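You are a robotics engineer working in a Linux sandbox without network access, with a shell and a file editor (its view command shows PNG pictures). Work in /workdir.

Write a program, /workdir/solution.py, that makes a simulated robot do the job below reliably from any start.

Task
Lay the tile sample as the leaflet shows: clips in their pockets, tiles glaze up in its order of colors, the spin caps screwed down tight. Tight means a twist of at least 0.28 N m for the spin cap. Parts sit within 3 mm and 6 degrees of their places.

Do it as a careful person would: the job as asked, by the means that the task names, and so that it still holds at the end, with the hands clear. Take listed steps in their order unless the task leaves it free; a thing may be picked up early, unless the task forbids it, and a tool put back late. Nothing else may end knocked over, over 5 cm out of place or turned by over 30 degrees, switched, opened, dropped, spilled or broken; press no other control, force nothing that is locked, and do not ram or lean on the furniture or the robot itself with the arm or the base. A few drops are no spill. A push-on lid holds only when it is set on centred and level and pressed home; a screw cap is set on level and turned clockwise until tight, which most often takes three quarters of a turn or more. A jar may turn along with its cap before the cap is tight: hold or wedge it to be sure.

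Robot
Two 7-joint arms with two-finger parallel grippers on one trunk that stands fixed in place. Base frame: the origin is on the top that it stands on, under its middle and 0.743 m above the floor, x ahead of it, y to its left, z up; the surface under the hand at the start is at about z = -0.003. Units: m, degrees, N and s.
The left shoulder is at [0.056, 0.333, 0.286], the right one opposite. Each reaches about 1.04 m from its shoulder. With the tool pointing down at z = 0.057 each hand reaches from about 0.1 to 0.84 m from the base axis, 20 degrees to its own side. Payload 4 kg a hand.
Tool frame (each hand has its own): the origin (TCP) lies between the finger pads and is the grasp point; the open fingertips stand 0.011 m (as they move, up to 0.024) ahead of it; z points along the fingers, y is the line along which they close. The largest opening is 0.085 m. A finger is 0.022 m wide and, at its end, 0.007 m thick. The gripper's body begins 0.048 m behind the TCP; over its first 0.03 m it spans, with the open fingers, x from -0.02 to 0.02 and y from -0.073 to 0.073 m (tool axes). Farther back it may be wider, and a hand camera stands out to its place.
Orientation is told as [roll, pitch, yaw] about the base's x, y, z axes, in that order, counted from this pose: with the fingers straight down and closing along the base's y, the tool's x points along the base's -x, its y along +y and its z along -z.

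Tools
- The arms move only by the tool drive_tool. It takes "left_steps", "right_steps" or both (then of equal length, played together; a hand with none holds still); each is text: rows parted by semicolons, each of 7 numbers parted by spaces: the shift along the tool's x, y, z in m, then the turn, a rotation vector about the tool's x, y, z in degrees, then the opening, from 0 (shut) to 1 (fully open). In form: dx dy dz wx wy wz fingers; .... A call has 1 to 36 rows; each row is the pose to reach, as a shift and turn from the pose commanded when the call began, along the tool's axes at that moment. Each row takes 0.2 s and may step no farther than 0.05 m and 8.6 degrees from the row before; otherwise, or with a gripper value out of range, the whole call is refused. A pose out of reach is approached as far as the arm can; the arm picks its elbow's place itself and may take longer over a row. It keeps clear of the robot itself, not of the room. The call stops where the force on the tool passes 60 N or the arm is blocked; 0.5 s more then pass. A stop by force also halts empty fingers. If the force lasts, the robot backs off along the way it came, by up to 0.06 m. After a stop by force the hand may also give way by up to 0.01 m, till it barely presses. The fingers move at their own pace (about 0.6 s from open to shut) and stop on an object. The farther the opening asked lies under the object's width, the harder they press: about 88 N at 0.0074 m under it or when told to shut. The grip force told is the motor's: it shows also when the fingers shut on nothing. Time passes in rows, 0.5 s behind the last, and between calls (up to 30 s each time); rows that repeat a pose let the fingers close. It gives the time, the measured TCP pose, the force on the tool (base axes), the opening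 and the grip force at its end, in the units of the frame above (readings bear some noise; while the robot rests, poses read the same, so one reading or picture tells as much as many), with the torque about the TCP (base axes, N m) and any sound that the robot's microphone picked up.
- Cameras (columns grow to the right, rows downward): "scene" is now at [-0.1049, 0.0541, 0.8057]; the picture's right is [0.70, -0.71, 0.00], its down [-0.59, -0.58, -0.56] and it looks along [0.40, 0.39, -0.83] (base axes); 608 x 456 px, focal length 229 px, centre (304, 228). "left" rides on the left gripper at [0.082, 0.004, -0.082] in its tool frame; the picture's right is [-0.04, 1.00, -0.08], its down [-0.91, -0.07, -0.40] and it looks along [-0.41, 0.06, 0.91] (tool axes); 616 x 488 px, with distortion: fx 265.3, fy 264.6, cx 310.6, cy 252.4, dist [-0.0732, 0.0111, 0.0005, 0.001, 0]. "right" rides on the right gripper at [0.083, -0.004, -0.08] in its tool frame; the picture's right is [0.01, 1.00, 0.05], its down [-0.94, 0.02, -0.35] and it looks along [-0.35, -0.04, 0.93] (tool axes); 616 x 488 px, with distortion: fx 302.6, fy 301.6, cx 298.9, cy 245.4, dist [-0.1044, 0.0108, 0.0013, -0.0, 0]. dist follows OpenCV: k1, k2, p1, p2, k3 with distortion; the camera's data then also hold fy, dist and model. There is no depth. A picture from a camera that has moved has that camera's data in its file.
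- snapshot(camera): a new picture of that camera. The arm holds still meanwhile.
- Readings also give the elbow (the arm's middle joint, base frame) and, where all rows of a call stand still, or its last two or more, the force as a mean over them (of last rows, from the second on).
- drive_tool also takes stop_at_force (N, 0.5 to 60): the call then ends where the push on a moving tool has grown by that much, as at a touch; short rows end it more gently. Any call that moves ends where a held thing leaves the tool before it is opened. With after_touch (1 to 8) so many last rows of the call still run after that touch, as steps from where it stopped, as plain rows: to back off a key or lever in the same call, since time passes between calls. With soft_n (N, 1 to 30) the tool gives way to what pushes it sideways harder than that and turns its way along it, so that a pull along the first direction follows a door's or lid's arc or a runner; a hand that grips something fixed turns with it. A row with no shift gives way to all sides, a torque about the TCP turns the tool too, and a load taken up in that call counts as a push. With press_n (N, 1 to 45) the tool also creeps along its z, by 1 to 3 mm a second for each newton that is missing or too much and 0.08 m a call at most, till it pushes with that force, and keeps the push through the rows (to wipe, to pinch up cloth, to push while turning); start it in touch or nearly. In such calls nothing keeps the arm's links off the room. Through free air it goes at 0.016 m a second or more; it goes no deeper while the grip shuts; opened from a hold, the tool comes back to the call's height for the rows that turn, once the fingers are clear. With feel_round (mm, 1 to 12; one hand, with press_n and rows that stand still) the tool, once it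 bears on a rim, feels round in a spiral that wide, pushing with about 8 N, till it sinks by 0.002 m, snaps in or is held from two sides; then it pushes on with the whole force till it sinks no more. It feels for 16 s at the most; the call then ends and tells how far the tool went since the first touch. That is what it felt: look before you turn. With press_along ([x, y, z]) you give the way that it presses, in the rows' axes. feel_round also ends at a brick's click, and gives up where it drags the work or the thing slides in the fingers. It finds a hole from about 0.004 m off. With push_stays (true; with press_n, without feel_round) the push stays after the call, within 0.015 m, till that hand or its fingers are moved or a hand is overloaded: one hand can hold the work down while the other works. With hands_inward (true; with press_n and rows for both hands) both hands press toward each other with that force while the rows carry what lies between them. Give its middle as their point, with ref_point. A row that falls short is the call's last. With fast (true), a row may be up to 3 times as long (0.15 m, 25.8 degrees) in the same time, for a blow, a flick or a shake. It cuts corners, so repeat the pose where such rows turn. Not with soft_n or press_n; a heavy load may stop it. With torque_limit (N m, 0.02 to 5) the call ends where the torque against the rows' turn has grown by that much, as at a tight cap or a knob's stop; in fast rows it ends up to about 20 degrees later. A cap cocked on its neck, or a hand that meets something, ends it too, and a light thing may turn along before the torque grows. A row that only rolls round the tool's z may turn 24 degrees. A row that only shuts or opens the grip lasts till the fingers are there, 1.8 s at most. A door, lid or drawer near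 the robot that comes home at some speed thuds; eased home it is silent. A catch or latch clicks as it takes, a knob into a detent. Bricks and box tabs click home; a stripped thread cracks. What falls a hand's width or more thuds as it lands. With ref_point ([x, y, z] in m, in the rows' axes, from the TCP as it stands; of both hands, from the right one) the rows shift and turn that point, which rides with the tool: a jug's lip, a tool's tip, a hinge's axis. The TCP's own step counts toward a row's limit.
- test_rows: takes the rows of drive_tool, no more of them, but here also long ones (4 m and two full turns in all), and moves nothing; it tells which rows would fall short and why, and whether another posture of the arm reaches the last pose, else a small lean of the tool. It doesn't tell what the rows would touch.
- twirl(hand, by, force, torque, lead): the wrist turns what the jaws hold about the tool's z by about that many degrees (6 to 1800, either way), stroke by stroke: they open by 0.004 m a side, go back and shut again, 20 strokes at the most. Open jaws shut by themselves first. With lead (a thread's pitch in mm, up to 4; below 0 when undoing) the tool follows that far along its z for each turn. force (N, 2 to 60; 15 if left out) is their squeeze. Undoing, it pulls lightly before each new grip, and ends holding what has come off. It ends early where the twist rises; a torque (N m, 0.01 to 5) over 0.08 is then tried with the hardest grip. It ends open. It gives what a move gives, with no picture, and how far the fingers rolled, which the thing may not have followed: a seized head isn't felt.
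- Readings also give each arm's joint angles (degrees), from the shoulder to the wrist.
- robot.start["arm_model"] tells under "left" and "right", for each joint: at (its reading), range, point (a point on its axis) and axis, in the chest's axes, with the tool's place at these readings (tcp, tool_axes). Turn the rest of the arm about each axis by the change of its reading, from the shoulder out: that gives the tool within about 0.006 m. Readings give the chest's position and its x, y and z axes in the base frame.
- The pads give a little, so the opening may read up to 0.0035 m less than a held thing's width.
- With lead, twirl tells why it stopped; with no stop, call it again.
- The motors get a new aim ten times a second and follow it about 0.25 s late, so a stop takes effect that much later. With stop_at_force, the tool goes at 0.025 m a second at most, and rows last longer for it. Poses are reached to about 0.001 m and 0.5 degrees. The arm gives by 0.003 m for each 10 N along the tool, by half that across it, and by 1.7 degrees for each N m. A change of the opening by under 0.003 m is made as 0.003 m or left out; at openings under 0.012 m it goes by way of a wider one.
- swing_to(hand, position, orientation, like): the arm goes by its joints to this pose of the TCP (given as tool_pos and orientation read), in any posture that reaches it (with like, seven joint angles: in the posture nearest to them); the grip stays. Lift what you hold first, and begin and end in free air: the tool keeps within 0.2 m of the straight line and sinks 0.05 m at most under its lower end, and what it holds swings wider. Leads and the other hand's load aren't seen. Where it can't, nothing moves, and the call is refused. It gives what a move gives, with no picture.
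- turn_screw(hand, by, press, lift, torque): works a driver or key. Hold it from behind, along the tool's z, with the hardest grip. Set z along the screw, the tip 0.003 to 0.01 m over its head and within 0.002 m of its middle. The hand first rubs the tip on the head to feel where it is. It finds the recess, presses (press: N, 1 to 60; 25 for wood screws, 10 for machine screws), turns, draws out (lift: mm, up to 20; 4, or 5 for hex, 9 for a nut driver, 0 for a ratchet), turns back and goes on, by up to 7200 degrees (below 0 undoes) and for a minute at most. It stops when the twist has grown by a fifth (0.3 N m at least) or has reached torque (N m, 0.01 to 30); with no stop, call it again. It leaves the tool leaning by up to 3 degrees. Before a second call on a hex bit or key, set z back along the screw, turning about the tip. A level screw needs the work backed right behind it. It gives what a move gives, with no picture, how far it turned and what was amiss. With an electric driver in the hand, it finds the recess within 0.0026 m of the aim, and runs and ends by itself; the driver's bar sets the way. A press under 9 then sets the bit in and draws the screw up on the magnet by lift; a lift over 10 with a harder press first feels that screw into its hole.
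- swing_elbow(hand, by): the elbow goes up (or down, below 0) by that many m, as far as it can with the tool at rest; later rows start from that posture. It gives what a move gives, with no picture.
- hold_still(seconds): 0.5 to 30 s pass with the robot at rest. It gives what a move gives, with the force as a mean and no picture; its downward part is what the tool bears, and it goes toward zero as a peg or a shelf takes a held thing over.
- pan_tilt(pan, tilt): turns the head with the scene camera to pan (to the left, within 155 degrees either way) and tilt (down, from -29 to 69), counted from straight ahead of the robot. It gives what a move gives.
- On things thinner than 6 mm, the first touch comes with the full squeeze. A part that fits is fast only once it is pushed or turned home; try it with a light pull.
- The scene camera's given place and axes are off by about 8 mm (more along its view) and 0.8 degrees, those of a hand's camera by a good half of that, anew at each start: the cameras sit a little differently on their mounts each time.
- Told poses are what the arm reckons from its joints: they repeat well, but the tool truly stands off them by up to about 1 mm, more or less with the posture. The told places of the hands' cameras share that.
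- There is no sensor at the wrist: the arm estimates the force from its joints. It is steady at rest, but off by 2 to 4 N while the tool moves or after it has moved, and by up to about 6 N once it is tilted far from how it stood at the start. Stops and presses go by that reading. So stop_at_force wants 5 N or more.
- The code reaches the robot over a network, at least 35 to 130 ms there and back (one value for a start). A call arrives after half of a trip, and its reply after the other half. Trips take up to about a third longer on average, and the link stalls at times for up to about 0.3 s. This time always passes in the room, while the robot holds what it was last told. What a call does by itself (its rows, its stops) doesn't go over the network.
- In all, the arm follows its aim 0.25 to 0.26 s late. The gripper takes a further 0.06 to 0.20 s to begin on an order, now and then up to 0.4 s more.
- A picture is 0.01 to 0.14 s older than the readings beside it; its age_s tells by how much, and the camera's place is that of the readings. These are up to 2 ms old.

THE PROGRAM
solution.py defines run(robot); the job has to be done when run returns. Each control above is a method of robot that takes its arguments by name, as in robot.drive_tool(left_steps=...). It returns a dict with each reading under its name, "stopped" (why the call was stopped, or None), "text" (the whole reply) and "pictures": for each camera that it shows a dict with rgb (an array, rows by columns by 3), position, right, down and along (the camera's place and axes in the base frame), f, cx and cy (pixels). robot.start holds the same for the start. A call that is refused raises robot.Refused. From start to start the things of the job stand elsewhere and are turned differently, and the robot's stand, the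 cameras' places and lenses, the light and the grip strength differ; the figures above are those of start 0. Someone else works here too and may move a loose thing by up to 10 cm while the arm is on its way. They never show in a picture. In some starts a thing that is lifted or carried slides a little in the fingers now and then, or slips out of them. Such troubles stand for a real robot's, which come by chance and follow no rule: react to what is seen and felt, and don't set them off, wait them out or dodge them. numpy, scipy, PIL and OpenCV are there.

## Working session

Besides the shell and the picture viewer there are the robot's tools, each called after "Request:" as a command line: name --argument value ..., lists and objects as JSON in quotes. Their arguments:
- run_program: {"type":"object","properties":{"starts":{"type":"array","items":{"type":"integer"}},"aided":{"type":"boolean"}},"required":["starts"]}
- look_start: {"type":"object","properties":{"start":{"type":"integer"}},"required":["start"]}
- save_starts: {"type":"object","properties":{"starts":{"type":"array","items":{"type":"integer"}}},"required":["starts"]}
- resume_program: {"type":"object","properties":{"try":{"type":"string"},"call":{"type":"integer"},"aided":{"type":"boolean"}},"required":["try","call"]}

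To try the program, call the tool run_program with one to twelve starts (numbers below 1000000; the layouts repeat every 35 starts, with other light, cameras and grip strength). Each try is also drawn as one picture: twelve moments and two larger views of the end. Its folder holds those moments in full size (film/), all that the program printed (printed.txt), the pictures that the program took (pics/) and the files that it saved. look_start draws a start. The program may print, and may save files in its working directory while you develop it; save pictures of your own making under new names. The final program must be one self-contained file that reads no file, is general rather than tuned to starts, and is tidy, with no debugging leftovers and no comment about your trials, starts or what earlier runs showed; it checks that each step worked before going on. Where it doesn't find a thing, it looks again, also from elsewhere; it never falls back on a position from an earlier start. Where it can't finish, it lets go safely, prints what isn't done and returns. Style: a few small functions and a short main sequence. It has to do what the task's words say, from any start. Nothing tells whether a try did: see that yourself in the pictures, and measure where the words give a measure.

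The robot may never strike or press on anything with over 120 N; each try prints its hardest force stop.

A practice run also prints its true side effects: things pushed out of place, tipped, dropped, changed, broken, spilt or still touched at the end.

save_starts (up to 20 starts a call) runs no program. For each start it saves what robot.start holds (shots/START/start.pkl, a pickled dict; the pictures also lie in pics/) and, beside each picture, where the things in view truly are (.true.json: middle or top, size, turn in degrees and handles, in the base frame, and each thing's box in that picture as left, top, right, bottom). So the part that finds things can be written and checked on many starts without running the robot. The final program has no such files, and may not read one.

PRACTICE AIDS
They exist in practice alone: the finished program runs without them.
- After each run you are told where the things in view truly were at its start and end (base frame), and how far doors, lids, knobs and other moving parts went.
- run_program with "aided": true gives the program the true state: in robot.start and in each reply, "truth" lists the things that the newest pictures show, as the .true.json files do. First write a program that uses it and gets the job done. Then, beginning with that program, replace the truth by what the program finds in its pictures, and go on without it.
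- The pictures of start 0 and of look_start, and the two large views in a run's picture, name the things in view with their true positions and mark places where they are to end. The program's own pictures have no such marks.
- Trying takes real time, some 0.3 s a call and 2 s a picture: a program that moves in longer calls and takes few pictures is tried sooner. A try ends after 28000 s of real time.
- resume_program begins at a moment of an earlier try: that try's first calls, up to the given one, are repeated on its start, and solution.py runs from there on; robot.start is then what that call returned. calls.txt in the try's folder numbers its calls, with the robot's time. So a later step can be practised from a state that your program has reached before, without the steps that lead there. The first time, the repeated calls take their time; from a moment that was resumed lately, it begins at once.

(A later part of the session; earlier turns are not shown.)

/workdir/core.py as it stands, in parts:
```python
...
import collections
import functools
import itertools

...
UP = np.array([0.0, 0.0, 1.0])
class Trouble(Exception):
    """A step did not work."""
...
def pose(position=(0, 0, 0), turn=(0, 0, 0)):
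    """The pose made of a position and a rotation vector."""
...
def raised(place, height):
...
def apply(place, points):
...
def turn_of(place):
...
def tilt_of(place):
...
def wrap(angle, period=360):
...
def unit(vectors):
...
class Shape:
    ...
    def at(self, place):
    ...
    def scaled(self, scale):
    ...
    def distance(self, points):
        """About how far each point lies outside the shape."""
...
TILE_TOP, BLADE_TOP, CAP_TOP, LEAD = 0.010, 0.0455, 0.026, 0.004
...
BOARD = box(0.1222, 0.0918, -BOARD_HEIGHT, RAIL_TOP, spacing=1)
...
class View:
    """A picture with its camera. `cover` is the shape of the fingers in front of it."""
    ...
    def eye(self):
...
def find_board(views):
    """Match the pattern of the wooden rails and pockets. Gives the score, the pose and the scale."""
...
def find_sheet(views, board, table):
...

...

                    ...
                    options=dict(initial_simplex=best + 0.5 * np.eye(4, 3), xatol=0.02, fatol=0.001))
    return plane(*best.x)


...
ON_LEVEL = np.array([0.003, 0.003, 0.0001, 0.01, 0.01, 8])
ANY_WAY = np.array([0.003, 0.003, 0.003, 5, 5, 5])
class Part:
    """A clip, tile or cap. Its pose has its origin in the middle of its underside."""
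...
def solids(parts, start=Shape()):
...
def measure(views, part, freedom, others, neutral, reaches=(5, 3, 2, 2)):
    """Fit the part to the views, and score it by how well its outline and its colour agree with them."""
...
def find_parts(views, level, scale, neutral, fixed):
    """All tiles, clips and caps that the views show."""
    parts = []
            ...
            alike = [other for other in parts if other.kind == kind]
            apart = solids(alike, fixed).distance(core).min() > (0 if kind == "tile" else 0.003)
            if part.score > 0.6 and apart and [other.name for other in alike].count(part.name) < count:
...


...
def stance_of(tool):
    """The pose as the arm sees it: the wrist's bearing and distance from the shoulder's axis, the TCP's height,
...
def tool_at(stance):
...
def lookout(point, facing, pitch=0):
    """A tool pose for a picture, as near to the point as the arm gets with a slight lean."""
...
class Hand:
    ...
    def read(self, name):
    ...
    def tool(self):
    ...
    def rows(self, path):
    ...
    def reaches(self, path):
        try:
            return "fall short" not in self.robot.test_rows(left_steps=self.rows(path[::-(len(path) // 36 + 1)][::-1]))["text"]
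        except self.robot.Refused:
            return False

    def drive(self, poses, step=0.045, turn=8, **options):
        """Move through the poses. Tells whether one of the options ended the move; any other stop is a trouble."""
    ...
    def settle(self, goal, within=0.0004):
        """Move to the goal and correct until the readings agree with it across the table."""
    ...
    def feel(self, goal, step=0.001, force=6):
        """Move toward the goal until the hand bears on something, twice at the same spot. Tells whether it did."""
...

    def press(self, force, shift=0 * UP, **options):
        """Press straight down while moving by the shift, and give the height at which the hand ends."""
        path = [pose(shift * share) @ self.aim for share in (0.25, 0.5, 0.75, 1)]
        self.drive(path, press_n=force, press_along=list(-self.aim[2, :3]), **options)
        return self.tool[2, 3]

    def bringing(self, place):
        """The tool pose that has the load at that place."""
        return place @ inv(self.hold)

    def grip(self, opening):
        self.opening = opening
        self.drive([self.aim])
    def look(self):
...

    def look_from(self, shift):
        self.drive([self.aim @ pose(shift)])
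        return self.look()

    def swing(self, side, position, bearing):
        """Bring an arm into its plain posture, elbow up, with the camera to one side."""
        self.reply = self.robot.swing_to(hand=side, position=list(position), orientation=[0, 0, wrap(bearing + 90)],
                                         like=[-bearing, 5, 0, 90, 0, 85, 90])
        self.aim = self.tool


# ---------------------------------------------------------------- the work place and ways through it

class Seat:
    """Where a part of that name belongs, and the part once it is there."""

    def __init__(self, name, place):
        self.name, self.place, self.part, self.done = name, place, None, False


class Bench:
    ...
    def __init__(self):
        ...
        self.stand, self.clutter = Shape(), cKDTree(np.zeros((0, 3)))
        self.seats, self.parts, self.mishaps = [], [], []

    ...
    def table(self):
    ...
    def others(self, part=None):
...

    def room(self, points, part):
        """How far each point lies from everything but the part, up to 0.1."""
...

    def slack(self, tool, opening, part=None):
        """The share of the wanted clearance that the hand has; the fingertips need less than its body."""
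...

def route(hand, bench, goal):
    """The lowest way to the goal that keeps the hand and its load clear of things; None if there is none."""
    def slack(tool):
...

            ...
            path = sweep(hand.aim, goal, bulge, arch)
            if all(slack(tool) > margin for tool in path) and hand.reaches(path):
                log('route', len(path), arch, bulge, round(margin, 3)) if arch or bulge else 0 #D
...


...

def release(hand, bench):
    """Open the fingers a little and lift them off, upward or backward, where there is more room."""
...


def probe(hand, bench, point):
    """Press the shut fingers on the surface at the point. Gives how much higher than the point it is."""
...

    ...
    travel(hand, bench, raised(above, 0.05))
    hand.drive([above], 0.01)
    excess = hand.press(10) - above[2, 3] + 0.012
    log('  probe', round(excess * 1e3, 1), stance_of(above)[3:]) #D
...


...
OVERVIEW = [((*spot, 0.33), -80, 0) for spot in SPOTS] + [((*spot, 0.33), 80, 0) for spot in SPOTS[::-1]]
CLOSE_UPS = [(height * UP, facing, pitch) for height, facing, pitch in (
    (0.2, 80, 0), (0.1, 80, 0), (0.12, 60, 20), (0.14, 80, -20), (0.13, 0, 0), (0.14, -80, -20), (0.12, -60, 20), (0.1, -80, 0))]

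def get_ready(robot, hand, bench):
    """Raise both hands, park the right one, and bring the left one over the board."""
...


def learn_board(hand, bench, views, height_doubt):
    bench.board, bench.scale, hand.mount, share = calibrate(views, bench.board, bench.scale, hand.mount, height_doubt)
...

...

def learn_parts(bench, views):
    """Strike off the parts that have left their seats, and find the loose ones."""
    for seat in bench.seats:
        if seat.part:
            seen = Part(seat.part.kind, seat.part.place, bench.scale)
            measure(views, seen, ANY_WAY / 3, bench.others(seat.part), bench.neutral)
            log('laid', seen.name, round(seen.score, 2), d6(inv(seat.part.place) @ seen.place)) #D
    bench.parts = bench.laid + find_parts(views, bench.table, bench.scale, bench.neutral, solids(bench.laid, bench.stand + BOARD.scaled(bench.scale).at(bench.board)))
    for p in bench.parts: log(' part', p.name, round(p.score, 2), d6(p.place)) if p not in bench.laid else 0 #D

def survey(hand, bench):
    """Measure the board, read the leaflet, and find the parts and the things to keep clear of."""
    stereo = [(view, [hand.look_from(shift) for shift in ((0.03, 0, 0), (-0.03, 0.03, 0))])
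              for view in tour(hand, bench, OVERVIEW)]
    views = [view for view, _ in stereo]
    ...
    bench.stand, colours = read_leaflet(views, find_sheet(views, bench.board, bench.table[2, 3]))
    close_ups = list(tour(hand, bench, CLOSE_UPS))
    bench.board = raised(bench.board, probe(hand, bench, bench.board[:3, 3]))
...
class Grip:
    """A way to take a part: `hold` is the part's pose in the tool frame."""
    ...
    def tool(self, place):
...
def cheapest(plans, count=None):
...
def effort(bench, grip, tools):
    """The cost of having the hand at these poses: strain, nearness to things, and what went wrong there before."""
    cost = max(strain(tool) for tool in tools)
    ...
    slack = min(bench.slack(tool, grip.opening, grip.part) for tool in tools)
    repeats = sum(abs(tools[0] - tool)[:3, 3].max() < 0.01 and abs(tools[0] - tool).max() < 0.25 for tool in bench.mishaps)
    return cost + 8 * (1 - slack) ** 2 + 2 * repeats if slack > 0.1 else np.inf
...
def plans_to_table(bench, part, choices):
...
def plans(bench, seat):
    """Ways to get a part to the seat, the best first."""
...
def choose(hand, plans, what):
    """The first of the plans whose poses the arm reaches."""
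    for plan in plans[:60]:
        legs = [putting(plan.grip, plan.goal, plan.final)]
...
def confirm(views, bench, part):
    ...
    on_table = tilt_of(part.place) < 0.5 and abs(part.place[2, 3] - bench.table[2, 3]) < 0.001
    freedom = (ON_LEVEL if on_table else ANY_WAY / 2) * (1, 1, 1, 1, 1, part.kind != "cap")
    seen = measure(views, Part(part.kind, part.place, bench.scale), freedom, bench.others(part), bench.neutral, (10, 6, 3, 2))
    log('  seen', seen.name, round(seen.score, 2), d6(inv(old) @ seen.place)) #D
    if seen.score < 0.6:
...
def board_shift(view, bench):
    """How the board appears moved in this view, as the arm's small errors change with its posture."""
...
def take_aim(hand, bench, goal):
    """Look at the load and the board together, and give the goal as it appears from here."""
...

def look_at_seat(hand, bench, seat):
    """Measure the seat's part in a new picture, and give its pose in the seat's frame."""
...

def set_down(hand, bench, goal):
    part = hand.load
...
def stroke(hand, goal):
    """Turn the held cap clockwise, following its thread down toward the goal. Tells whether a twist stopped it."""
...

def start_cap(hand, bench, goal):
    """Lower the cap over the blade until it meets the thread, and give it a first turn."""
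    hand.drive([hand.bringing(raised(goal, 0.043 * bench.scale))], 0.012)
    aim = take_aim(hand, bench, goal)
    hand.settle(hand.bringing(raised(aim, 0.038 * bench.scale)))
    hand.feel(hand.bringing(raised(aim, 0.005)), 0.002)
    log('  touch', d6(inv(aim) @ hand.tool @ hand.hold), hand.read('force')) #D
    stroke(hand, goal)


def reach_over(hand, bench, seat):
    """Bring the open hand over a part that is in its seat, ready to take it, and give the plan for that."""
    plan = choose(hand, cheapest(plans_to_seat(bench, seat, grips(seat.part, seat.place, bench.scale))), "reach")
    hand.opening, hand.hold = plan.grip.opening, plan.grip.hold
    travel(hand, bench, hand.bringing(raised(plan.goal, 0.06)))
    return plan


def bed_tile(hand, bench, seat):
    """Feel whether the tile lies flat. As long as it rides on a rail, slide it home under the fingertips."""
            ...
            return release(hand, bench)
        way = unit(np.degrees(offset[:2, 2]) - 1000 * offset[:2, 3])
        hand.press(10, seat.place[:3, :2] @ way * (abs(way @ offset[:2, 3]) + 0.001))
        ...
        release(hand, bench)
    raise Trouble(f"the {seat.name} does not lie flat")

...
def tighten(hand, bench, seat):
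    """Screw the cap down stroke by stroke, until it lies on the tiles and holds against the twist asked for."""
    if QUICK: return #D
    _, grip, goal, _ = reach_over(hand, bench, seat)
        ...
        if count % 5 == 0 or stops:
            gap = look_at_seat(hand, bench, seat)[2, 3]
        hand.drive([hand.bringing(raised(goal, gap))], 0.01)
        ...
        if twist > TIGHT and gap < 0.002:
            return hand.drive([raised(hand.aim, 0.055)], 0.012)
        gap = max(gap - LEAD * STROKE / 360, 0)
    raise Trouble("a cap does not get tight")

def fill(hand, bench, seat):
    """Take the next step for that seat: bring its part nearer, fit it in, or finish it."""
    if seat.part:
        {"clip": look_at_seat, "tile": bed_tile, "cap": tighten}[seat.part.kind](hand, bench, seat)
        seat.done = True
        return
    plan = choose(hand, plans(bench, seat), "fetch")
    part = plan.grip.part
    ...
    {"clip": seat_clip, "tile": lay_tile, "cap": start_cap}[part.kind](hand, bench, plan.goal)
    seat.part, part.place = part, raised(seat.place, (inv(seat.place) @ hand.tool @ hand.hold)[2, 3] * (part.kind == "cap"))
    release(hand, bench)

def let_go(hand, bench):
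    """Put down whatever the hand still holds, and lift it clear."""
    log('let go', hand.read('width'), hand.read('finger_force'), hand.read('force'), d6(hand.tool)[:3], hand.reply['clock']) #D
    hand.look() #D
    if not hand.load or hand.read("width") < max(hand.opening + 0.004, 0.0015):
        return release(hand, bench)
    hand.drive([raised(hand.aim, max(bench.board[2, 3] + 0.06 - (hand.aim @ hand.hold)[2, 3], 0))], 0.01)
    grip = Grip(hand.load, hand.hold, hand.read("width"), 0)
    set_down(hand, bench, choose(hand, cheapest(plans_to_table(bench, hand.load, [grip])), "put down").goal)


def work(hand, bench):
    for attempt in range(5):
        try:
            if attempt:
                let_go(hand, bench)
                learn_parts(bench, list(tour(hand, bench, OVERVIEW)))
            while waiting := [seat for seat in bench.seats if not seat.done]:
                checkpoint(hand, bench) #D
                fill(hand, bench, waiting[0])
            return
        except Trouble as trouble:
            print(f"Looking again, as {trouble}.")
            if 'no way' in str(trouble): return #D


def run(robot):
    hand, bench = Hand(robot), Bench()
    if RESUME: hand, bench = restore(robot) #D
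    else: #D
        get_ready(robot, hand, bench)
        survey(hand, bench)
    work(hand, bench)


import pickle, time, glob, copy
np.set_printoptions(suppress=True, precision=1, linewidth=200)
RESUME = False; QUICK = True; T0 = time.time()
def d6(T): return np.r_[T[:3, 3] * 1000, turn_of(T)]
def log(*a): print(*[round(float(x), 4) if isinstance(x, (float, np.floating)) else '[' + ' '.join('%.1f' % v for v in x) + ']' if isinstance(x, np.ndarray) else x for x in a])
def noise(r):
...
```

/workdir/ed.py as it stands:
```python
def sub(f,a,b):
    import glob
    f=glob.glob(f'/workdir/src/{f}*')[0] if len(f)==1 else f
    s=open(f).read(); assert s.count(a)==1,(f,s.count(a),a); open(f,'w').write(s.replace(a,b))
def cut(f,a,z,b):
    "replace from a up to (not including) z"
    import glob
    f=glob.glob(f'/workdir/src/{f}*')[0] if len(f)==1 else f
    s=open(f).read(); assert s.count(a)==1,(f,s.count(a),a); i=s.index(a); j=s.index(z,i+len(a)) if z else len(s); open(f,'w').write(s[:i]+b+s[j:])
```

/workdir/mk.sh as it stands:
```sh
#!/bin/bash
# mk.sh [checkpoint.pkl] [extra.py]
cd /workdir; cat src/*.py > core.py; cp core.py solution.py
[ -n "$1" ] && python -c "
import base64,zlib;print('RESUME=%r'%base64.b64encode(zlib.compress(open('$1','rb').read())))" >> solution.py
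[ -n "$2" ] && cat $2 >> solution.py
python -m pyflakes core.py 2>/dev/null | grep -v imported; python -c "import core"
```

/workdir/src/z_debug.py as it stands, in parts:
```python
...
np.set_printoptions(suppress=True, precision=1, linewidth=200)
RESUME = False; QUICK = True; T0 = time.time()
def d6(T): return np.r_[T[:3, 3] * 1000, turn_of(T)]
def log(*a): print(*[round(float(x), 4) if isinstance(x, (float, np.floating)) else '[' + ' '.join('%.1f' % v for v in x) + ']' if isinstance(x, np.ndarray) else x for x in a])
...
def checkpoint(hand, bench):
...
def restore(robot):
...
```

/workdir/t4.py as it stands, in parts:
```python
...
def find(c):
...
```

```bash
cd /workdir && cp -r src src_v23 && cat > e1.py <<'E'
from ed import *
# hand
cut('f','    def press(self','    def bringing','''    def press(self, force, shift=0 * UP, **options):
        """Press straight down, moving by the shift, until the hand sinks no more. Gives the height at which it ends."""
        for _ in range(6):
            height = self.tool[2, 3]
            path = [pose(shift * share) @ self.aim for share in np.linspace(0.2, 1, 5)]
            self.drive(path, press_n=force, press_along=list(-self.aim[2, :3]), **options)
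            if height - self.tool[2, 3] < 0.0005:
                break
            shift, options = 0 * UP, {}
        return self.tool[2, 3]

''')
cut('f','    def look_from',None,'''    def look_from(self, shift):
        goals = (self.aim @ pose(sign * np.array(shift)) for sign in (1, -1))
        self.drive([next((goal for goal in goals if self.reaches([goal])), self.aim)])
        return self.look()

    def raise_elbow(self):
        self.reply = self.robot.swing_elbow(hand="left", by=0.2)

    def swing(self, side, position, bearing):
        """Bring an arm into its plain posture, elbow up, with the camera to one side, if it finds a way."""
        with contextlib.suppress(self.robot.Refused):
            self.reply = self.robot.swing_to(hand=side, position=list(position), orientation=[0, 0, wrap(bearing + 90)],
                                             like=[-bearing, 5, 0, 90, 0, 85, 90])
            self.aim = self.tool
            return #D
        log('SWING REFUSED', side) #D


''')
sub('a','import functools\n','import contextlib\nimport functools\n')
sub('f','''            return "fall short" not in self.robot.test_rows(left_steps=self.rows(path[::-(len(path) // 36 + 1)][::-1]))["text"]
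''','''            verdict = self.robot.test_rows(left_steps=self.rows(path[::-(len(path) // 36 + 1)][::-1]))["text"]
            self.why = verdict[verdict.find('('):][:110] #D
            return "fall short" not in verdict
''')
# bench
sub('g','self.seats, self.parts, self.mishaps = [], [], []','self.seats, self.parts, self.tried = [], [], []')
sub('g','''    def room(self, points, part):''','''    def measure(self, views, part, freedom, shift=np.eye(4)):
        """The part as the views show it near its known place."""
        seen = Part(part.kind, shift @ part.place, self.scale)
        freedom = freedom * (1, 1, 1, 1, 1, part.kind != "cap")
        return measure(views, seen, freedom, self.others(part), self.neutral, (9, 5, 3, 2))

    def room(self, points, part):''')
sub('g','''def route(hand, bench, goal):
    """The lowest way to the goal that keeps the hand and its load clear of things; None if there is none."""''','''def route(hand, bench, goal, share=1):
    """That share of the lowest way to the goal that keeps the hand and its load clear of things, if there is one."""''')
cut('g','''            if all(slack(tool) > margin for tool in path) and hand.reaches(path):''','def release','''            leg = path[:int(share * len(path)) + 1]
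            if all(slack(tool) > margin for tool in path) and hand.reaches(leg):
                log('route', len(path), arch, bulge, round(margin, 3), share) if arch > 0.06 or share < 1 or margin < 0.006 else 0 #D
                return leg
    log('NO ROUTE', stance_of(goal) * (1, 1e3, 1e3, 1, 1, 1), getattr(hand, 'why', '')) #D
    return []


def travel(hand, bench, goal):
    """Go to the goal. Where the arm cannot follow a whole way, it goes half of it and raises its elbow."""
    for _ in range(3):
        if path := route(hand, bench, goal):
            return hand.drive(path)
        hand.drive(route(hand, bench, goal, 0.5))
        hand.raise_elbow()
    raise Trouble("there is no clear way for the hand")


def tour(hand, bench, frame, stops):
    """Visit the stops that can be reached, each a point in the frame, a facing and a pitch, and look from each."""
    for point, facing, pitch in stops:
        hand.opening = 0.085 if hand.aim[2, 3] > 0.13 else hand.opening
        if path := route(hand, bench, lookout(apply(frame, point), facing, pitch)):
            hand.drive(path)
            yield hand.look()


''')
sub('g','''    hand.drive([above], 0.01)
    excess = hand.press(10) - above[2, 3] + 0.012''','''    hand.drive([above], 0.01)
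    excess = hand.press(10) - above[2, 3] + 0.012''')
cut('g','def get_ready','def learn_board','''def get_ready(robot, hand):
    """Raise both hands and park the right one."""
    rises = {side: np.linspace(0, robot.start[side + "_tool_pos"][2] - 0.4, 9)[1:] for side in ("left", "right")}
    hand.reply = robot.drive_tool(**{side + "_steps": ";".join(f"0 0 {z:.4f} 0 0 0 1" for z in rises[side]) for side in rises})
    hand.aim = hand.tool
    hand.swing("right", (0.42, -0.33, 0.4), 0)
    hand.swing("right", (0.2, -0.62, 0.4), -64)


def spot_board(robot, hand, bench):
    """Find the board with the scene camera, with the left arm out of the way if need be, and bring that hand over it."""
    pan, tilt = robot.start["head pan, tilt"]
    for bearing, glance in ((-20, 0), (60, 25), (100, -25), (30, 0)):
        score, bench.board, bench.scale = find_board([View(robot.snapshot(camera="scene")["pictures"]["scene"])])
        log('scene', score, bench.board[:3, 3] * 1e3) #D
        if score > 0.55:
            above = lookout(bench.board[:3, 3] + 0.39 * UP, -90)
            return hand.swing("left", above[:3, 3], stance_of(above)[0])
        for step in np.linspace(stance_of(hand.aim)[0], bearing, 3)[1:]:
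            hand.swing("left", tool_at([step, 0.35, 0.4, -90, 0, 0])[:3, 3], step)
        robot.pan_tilt(pan=pan + glance, tilt=tilt)
    raise Trouble("the board is not to be seen")


''')
cut('g','def learn_parts','    for p in bench.parts: log','''def learn_parts(bench, views):
    """Strike off a part that has not stayed in its seat, and find the loose ones."""
    for seat in bench.seats:
        if seat.part and not seat.done and bench.measure(views, seat.part, ANY_WAY / 3).score < 0.5:
            log('STRUCK OFF', seat.name) #D
            seat.part = None
    fixed = solids(bench.laid, bench.stand + BOARD.scaled(bench.scale).at(bench.board))
    bench.parts = bench.laid + find_parts(views, bench.table, bench.scale, bench.neutral, fixed)
''')
sub('g',"    for p in bench.parts: log(' part', p.name, round(p.score, 2), d6(p.place)) if p not in bench.laid else 0 #D","    log('parts', *[p.name[:2] + ' %.2f' % p.score + (' %s' % d6(p.place) if tilt_of(p.place) > 0.5 else '') for p in bench.parts if p not in bench.laid]) #D")
sub('g','for view in tour(hand, bench, OVERVIEW)]','for view in tour(hand, bench, bench.board, OVERVIEW)]')
sub('g','tour(hand, bench, CLOSE_UPS)','tour(hand, bench, bench.board, CLOSE_UPS)')
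sub('e','''apart = solids(alike, fixed).distance(core).min() > (0 if kind == "tile" else 0.003)''','''apart = fixed.distance(core).min() > -0.001 and solids(alike).distance(core).min() > 0.003 * (kind != "tile")''')
# plans
sub('h','and what went wrong there before."""','and earlier tries at the same spot."""')
sub('h','bench.mishaps','bench.tried')
sub('h','''            return plan
        log('unreachable', round(plan.cost, 1)) #D''','''            log('  unreachable', *skipped[:1], len(skipped)) if skipped else 0 #D
            bench.tried += [leg[0] for leg in legs[1:]]
            return plan
        skipped.append(hand.why) #D''')
sub('h','''    for plan in plans[:60]:''','''    skipped = [] #D
    for plan in plans[:60]:''')
# skills
cut('i','''    freedom = (ON_LEVEL if on_table''',"    log('  seen'",'''    seen = bench.measure(views, part, ON_LEVEL if on_table else ANY_WAY / 2)
''')
cut('i','def look_at_seat','def set_down','''def inspect(hand, bench, seat, views=()):
    """Measure the seat's part, in the given views or else from other sides, and give its pose in the seat's frame."""
    part, side = seat.part, np.copysign(80, stance_of(hand.aim)[3])
    freedom = np.array([0.001, 0.001, 0.003, 1, 1, 0]) if part.kind == "cap" else ANY_WAY / 1.5
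    for view in views or tour(hand, bench, seat.place, [(0.1 * UP, facing, 0) for facing in (side, 0, -side)]):
        shift = board_shift(view, bench)
        seen = bench.measure([view], part, freedom, shift)
        log('  AFTER', seen.name, round(seen.score, 2), d6(inv(shift @ seat.place) @ seen.place)) #D
        if seen.score > 0.55:
            part.place = inv(shift) @ seen.place
            return inv(seat.place) @ part.place
    raise Trouble(f"the {part.name} is not in its seat")


''')
cut('i','def start_cap','def reach_over','''def start_cap(hand, bench, goal):
    """Lower the cap over the blade until it meets the thread."""
    def threaded(**options):
        if options:
            hand.press(8, **options)
        hand.feel(raised(hand.aim, goal[2, 3] + 0.005 - (hand.aim @ hand.hold)[2, 3]), 0.002)
        log('  touch', options, d6(inv(aim) @ hand.tool @ hand.hold), hand.read('force')) #D
        return (hand.tool @ hand.hold - goal)[2, 3] < 0.026 * bench.scale

    hand.drive([hand.bringing(raised(goal, 0.043 * bench.scale))], 0.012)
    aim = take_aim(hand, bench, goal)
    hand.settle(hand.bringing(raised(aim, 0.038 * bench.scale)))
    if not (threaded() or threaded(feel_round=4)):
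        raise Trouble("the cap does not go over the blade")


''')
cut('i','def bed_tile','        way = unit(np.degrees','''def check_clip(hand, bench, seat):
    offset = inspect(hand, bench, seat)
    return norm(offset[:2, 3]) < 0.0028 and norm(turn_of(offset)) < 5.5


def bed_tile(hand, bench, seat):
    """Feel whether the tile lies flat. As long as it rides on a rail, slide it home under the fingertips."""
    for _ in range(6):
        offset = inspect(hand, bench, seat)
        excess = probe(hand, bench, seat.place[:3, 3] + TILE_TOP * bench.scale * UP)
        if -0.003 < excess < 0.001 and norm(offset[:2, 3]) < 0.0024:
            release(hand, bench)
            return True
''')
sub('i','''    raise Trouble(f"the {seat.name} does not lie flat")''','''    return False''')
sub('i','    if QUICK: return #D','    if QUICK: return True #D')
sub('i','gap = look_at_seat(hand, bench, seat)[2, 3]','gap = inspect(hand, bench, seat, [hand.look()])[2, 3]')
sub('i','''            return hand.drive([raised(hand.aim, 0.055)], 0.012)
''','''            hand.drive([raised(hand.aim, 0.055)], 0.012)
            return True
''')
cut('i','''        {"clip": look_at_seat''','''    plan = choose(hand, plans(bench, seat), "fetch")''','''        seat.done = {"clip": check_clip, "tile": bed_tile, "cap": tighten}[seat.part.kind](hand, bench, seat)
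        seat.part = seat.part if seat.done else None
        return
''')
cut('i','def let_go',None,'''def let_go(hand, bench):
    """Put down whatever the hand still holds, on a free spot or else straight below, and lift the hand clear."""
    log('let go', hand.read('width'), hand.read('finger_force'), hand.read('force'), d6(hand.tool)[:3], hand.reply['clock']) #D
    if hand.load and hand.read("width") > max(hand.opening + 0.004, 0.0015):
        hand.look() #D
        grip = Grip(hand.load, hand.hold, hand.read("width"), 0)
        with contextlib.suppress(Trouble):
            hand.drive([raised(hand.aim, max(bench.board[2, 3] + 0.06 - (hand.aim @ hand.hold)[2, 3], 0))], 0.01)
            return set_down(hand, bench, choose(hand, cheapest(plans_to_table(bench, hand.load, [grip])), "put down").goal)
        hand.feel(raised(hand.aim, bench.table[2, 3] - hand.aim[2, 3]), 0.004, 8)
    if hand.load or hand.aim[2, 3] < 0.15:
        release(hand, bench)


def attempt(robot, hand, bench, spread):
    """Look over the work place, from stops spread that wide, and do what is still to be done."""
    let_go(hand, bench)
    if bench.seats:
        learn_parts(bench, list(tour(hand, bench, bench.board @ np.diag([spread, spread, 1, 1]), OVERVIEW)))
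    else:
        spot_board(robot, hand, bench)
        survey(hand, bench)
    for seat in bench.seats:
        for _ in range(10):
            if not seat.done:
                checkpoint(hand, bench) #D
                fill(hand, bench, seat)
        if not seat.done:
            raise Trouble(f"the {seat.name} does not sit right")


def run(robot):
    hand, bench = Hand(robot), Bench()
    get_ready(robot, hand)
    for spread in (1, 1, 1.3, 0.7) * 4:
        try:
            attempt(robot, hand, bench, spread)
            break
        except (Trouble, robot.Refused) as trouble:
            print(f"Looking again, as {trouble}.")
            if give_up(hand, trouble): break #D
    with contextlib.suppress(Trouble, robot.Refused):
        let_go(hand, bench)
        travel(hand, bench, lookout(bench.board[:3, 3] + 0.3 * UP, 0))
    undone = [seat.name for seat in bench.seats if not seat.done] if bench.seats else ["all parts"]
    print("Not in place: " + ", ".join(undone) if undone else "The tile sample is laid and the caps are tight.")


''')
E
python e1.py && cat >> src/z_debug.py <<'E'

TROUBLES = []
def give_up(hand, trouble):
    TROUBLES.append(str(trouble)); return TROUBLES.count(str(trouble)) > 2 and len(set(TROUBLES[-3:])) == 1 or len(TROUBLES) > 7
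_run, _attempt = run, attempt
def run(robot):
    global attempt, get_ready, Hand, Bench
    if RESUME:
        hand, bench = restore(robot); H, B = Hand, Bench
        def get_ready(r, h):
            global Hand, Bench
            Hand, Bench = H, B
        Hand, Bench = (lambda r: hand), (lambda: bench)
        def attempt(robot, hand, bench, spread):
            global attempt
            attempt = _attempt; prelude(hand, bench)
            for seat in bench.seats:
                while not seat.done: checkpoint(hand, bench); fill(hand, bench, seat)
    _run(robot)
def prelude(hand, bench): pass
E
sed -i 's/QUICK = True/QUICK = False/' src/z_debug.py; ./mk.sh; python t8.py 2>&1 | cut -c1-170
```

```text
0 10 leaf [448. 212. 287.] gwob [ 0.51  0.06  0.51  0.   -0.8 ] [ 0.89  0.08  0.57  0.   -1.  ] [ 1.02  0.09  0.    0.   -0.97] 25s
1 10 leaf [449. 214. 286.] gwob [ 0.79  0.04  0.35  0.   -0.77] [ 0.97  0.21  0.29  0.   -0.94] [ 1.07  0.07  0.    0.   -0.93] 26s
3 10 leaf [445. 214. 284.] gwob [ 0.43  0.1   0.53  0.   -0.81] [ 0.65  0.1   0.39  0.   -1.  ] [ 1.07  0.07  0.    0.   -0.94] 23s
5 10 leaf [455. 216. 291.] gwob [ 0.37  0.02  0.96  0.   -0.76] [ 0.74  0.11  0.36  0.   -0.99] [ 0.93  0.07  0.    0.   -0.91] 32s
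8 10 leaf [414. 196. 265.] gwob [ 1.2   0.07  0.78  0.   -0.79] [ 1.    0.22  0.44  0.   -0.94] [ 1.84  0.08  0.    0.   -0.91] 36s
9 10 leaf [441. 210. 281.] gwob [ 0.73  0.11  0.2   0.   -0.75] [ 0.92  0.22  0.39  0.   -1.  ] [ 0.7   0.07  0.    0.   -0.94] 36s
11 10 leaf [439. 208. 284.] gwob [ 0.69  0.06  0.86  0.   -0.8 ] [ 0.4   0.07  0.38  0.   -0.99] [ 0.79  0.11  0.    0.   -0.95] 38s
16 10 leaf [432. 205. 279.] gwob [ 1.07  0.05  0.48  0.   -0.79] [ 1.09  0.32  0.43  0.   -0.99] [ 1.15  0.11  0.    0.   -0.87] 25s
19 10 leaf [418. 199. 266.] gwob [ 0.68  0.03  1.66  0.   -0.79] [ 1.18  0.19  0.17  0.   -0.99] [ 1.05  0.07  0.    0.   -0.97] 30s
21 10 leaf [447. 214. 286.] gwob [ 0.51  0.04  0.75  0.   -0.71] [ 0.55  0.11  0.31  0.   -1.  ] [ 0.82  0.11  0.    0.   -0.96] 32s
24 10 leaf [407. 194. 262.] gwob [ 1.25  0.05  0.35  0.   -0.77] [ 0.79  0.12  0.41  0.   -0.98] [ 2.02  0.08  0.    0.   -0.92] 31s
30 10 leaf [396. 187. 252.] gwob [ 0.57  0.03  0.84  0.   -0.81] [ 1.58  0.11  0.49  0.   -0.99] [ 0.64  0.09  0.    0.   -0.83] 33s
32 10 leaf [418. 200. 267.] gwob [ 0.43  0.01  0.97  0.   -0.78] [ 0.85  0.16  0.43  0.   -0.98] [ 1.42  0.08  0.    0.   -0.88] 26s
33 10 leaf [424. 199. 270.] gwob [ 0.95  0.08  0.8   0.   -0.8 ] [ 0.86  0.19  0.41  0.   -1.  ] [ 0.73  0.09  0.    0.   -0.85] 26s
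54 10 leaf [419. 199. 270.] gwob [ 0.86  0.04  1.3   0.   -0.77] [ 0.94  0.23  0.25  0.   -0.98] [ 1.15  0.08  0.    0.   -0.94] 34s
59 10 leaf [407. 195. 261.] gwob [ 1.18  0.03  0.77  0.   -0.78] [ 1.36  0.23  0.62  0.   -0.98] [ 0.72  0.09  0.    0.   -0.9 ] 29s
67 10 leaf [411. 197. 261.] gwob [ 1.08  0.03  1.27  0.   -0.76] [ 0.98  0.23  0.39  0.   -1.  ] [ 1.39  0.06  0.    0.   -0.9 ] 22s
```

```bash
cd /workdir && cat > e2.py <<'E'
from ed import *
cut('i','''    seat.part, part.place = part, raised(seat.place''','def let_go','''    seat.part, part.place, hand.load = part, seat.place, None
    if part.kind == "cap":
        part.place = raised(seat.place, (hand.tool @ hand.hold - seat.place)[2, 3])
        stroke(hand, plan.goal)
    release(hand, bench)


''')
E
python e2.py; ./mk.sh
```

```text
(no output)
```

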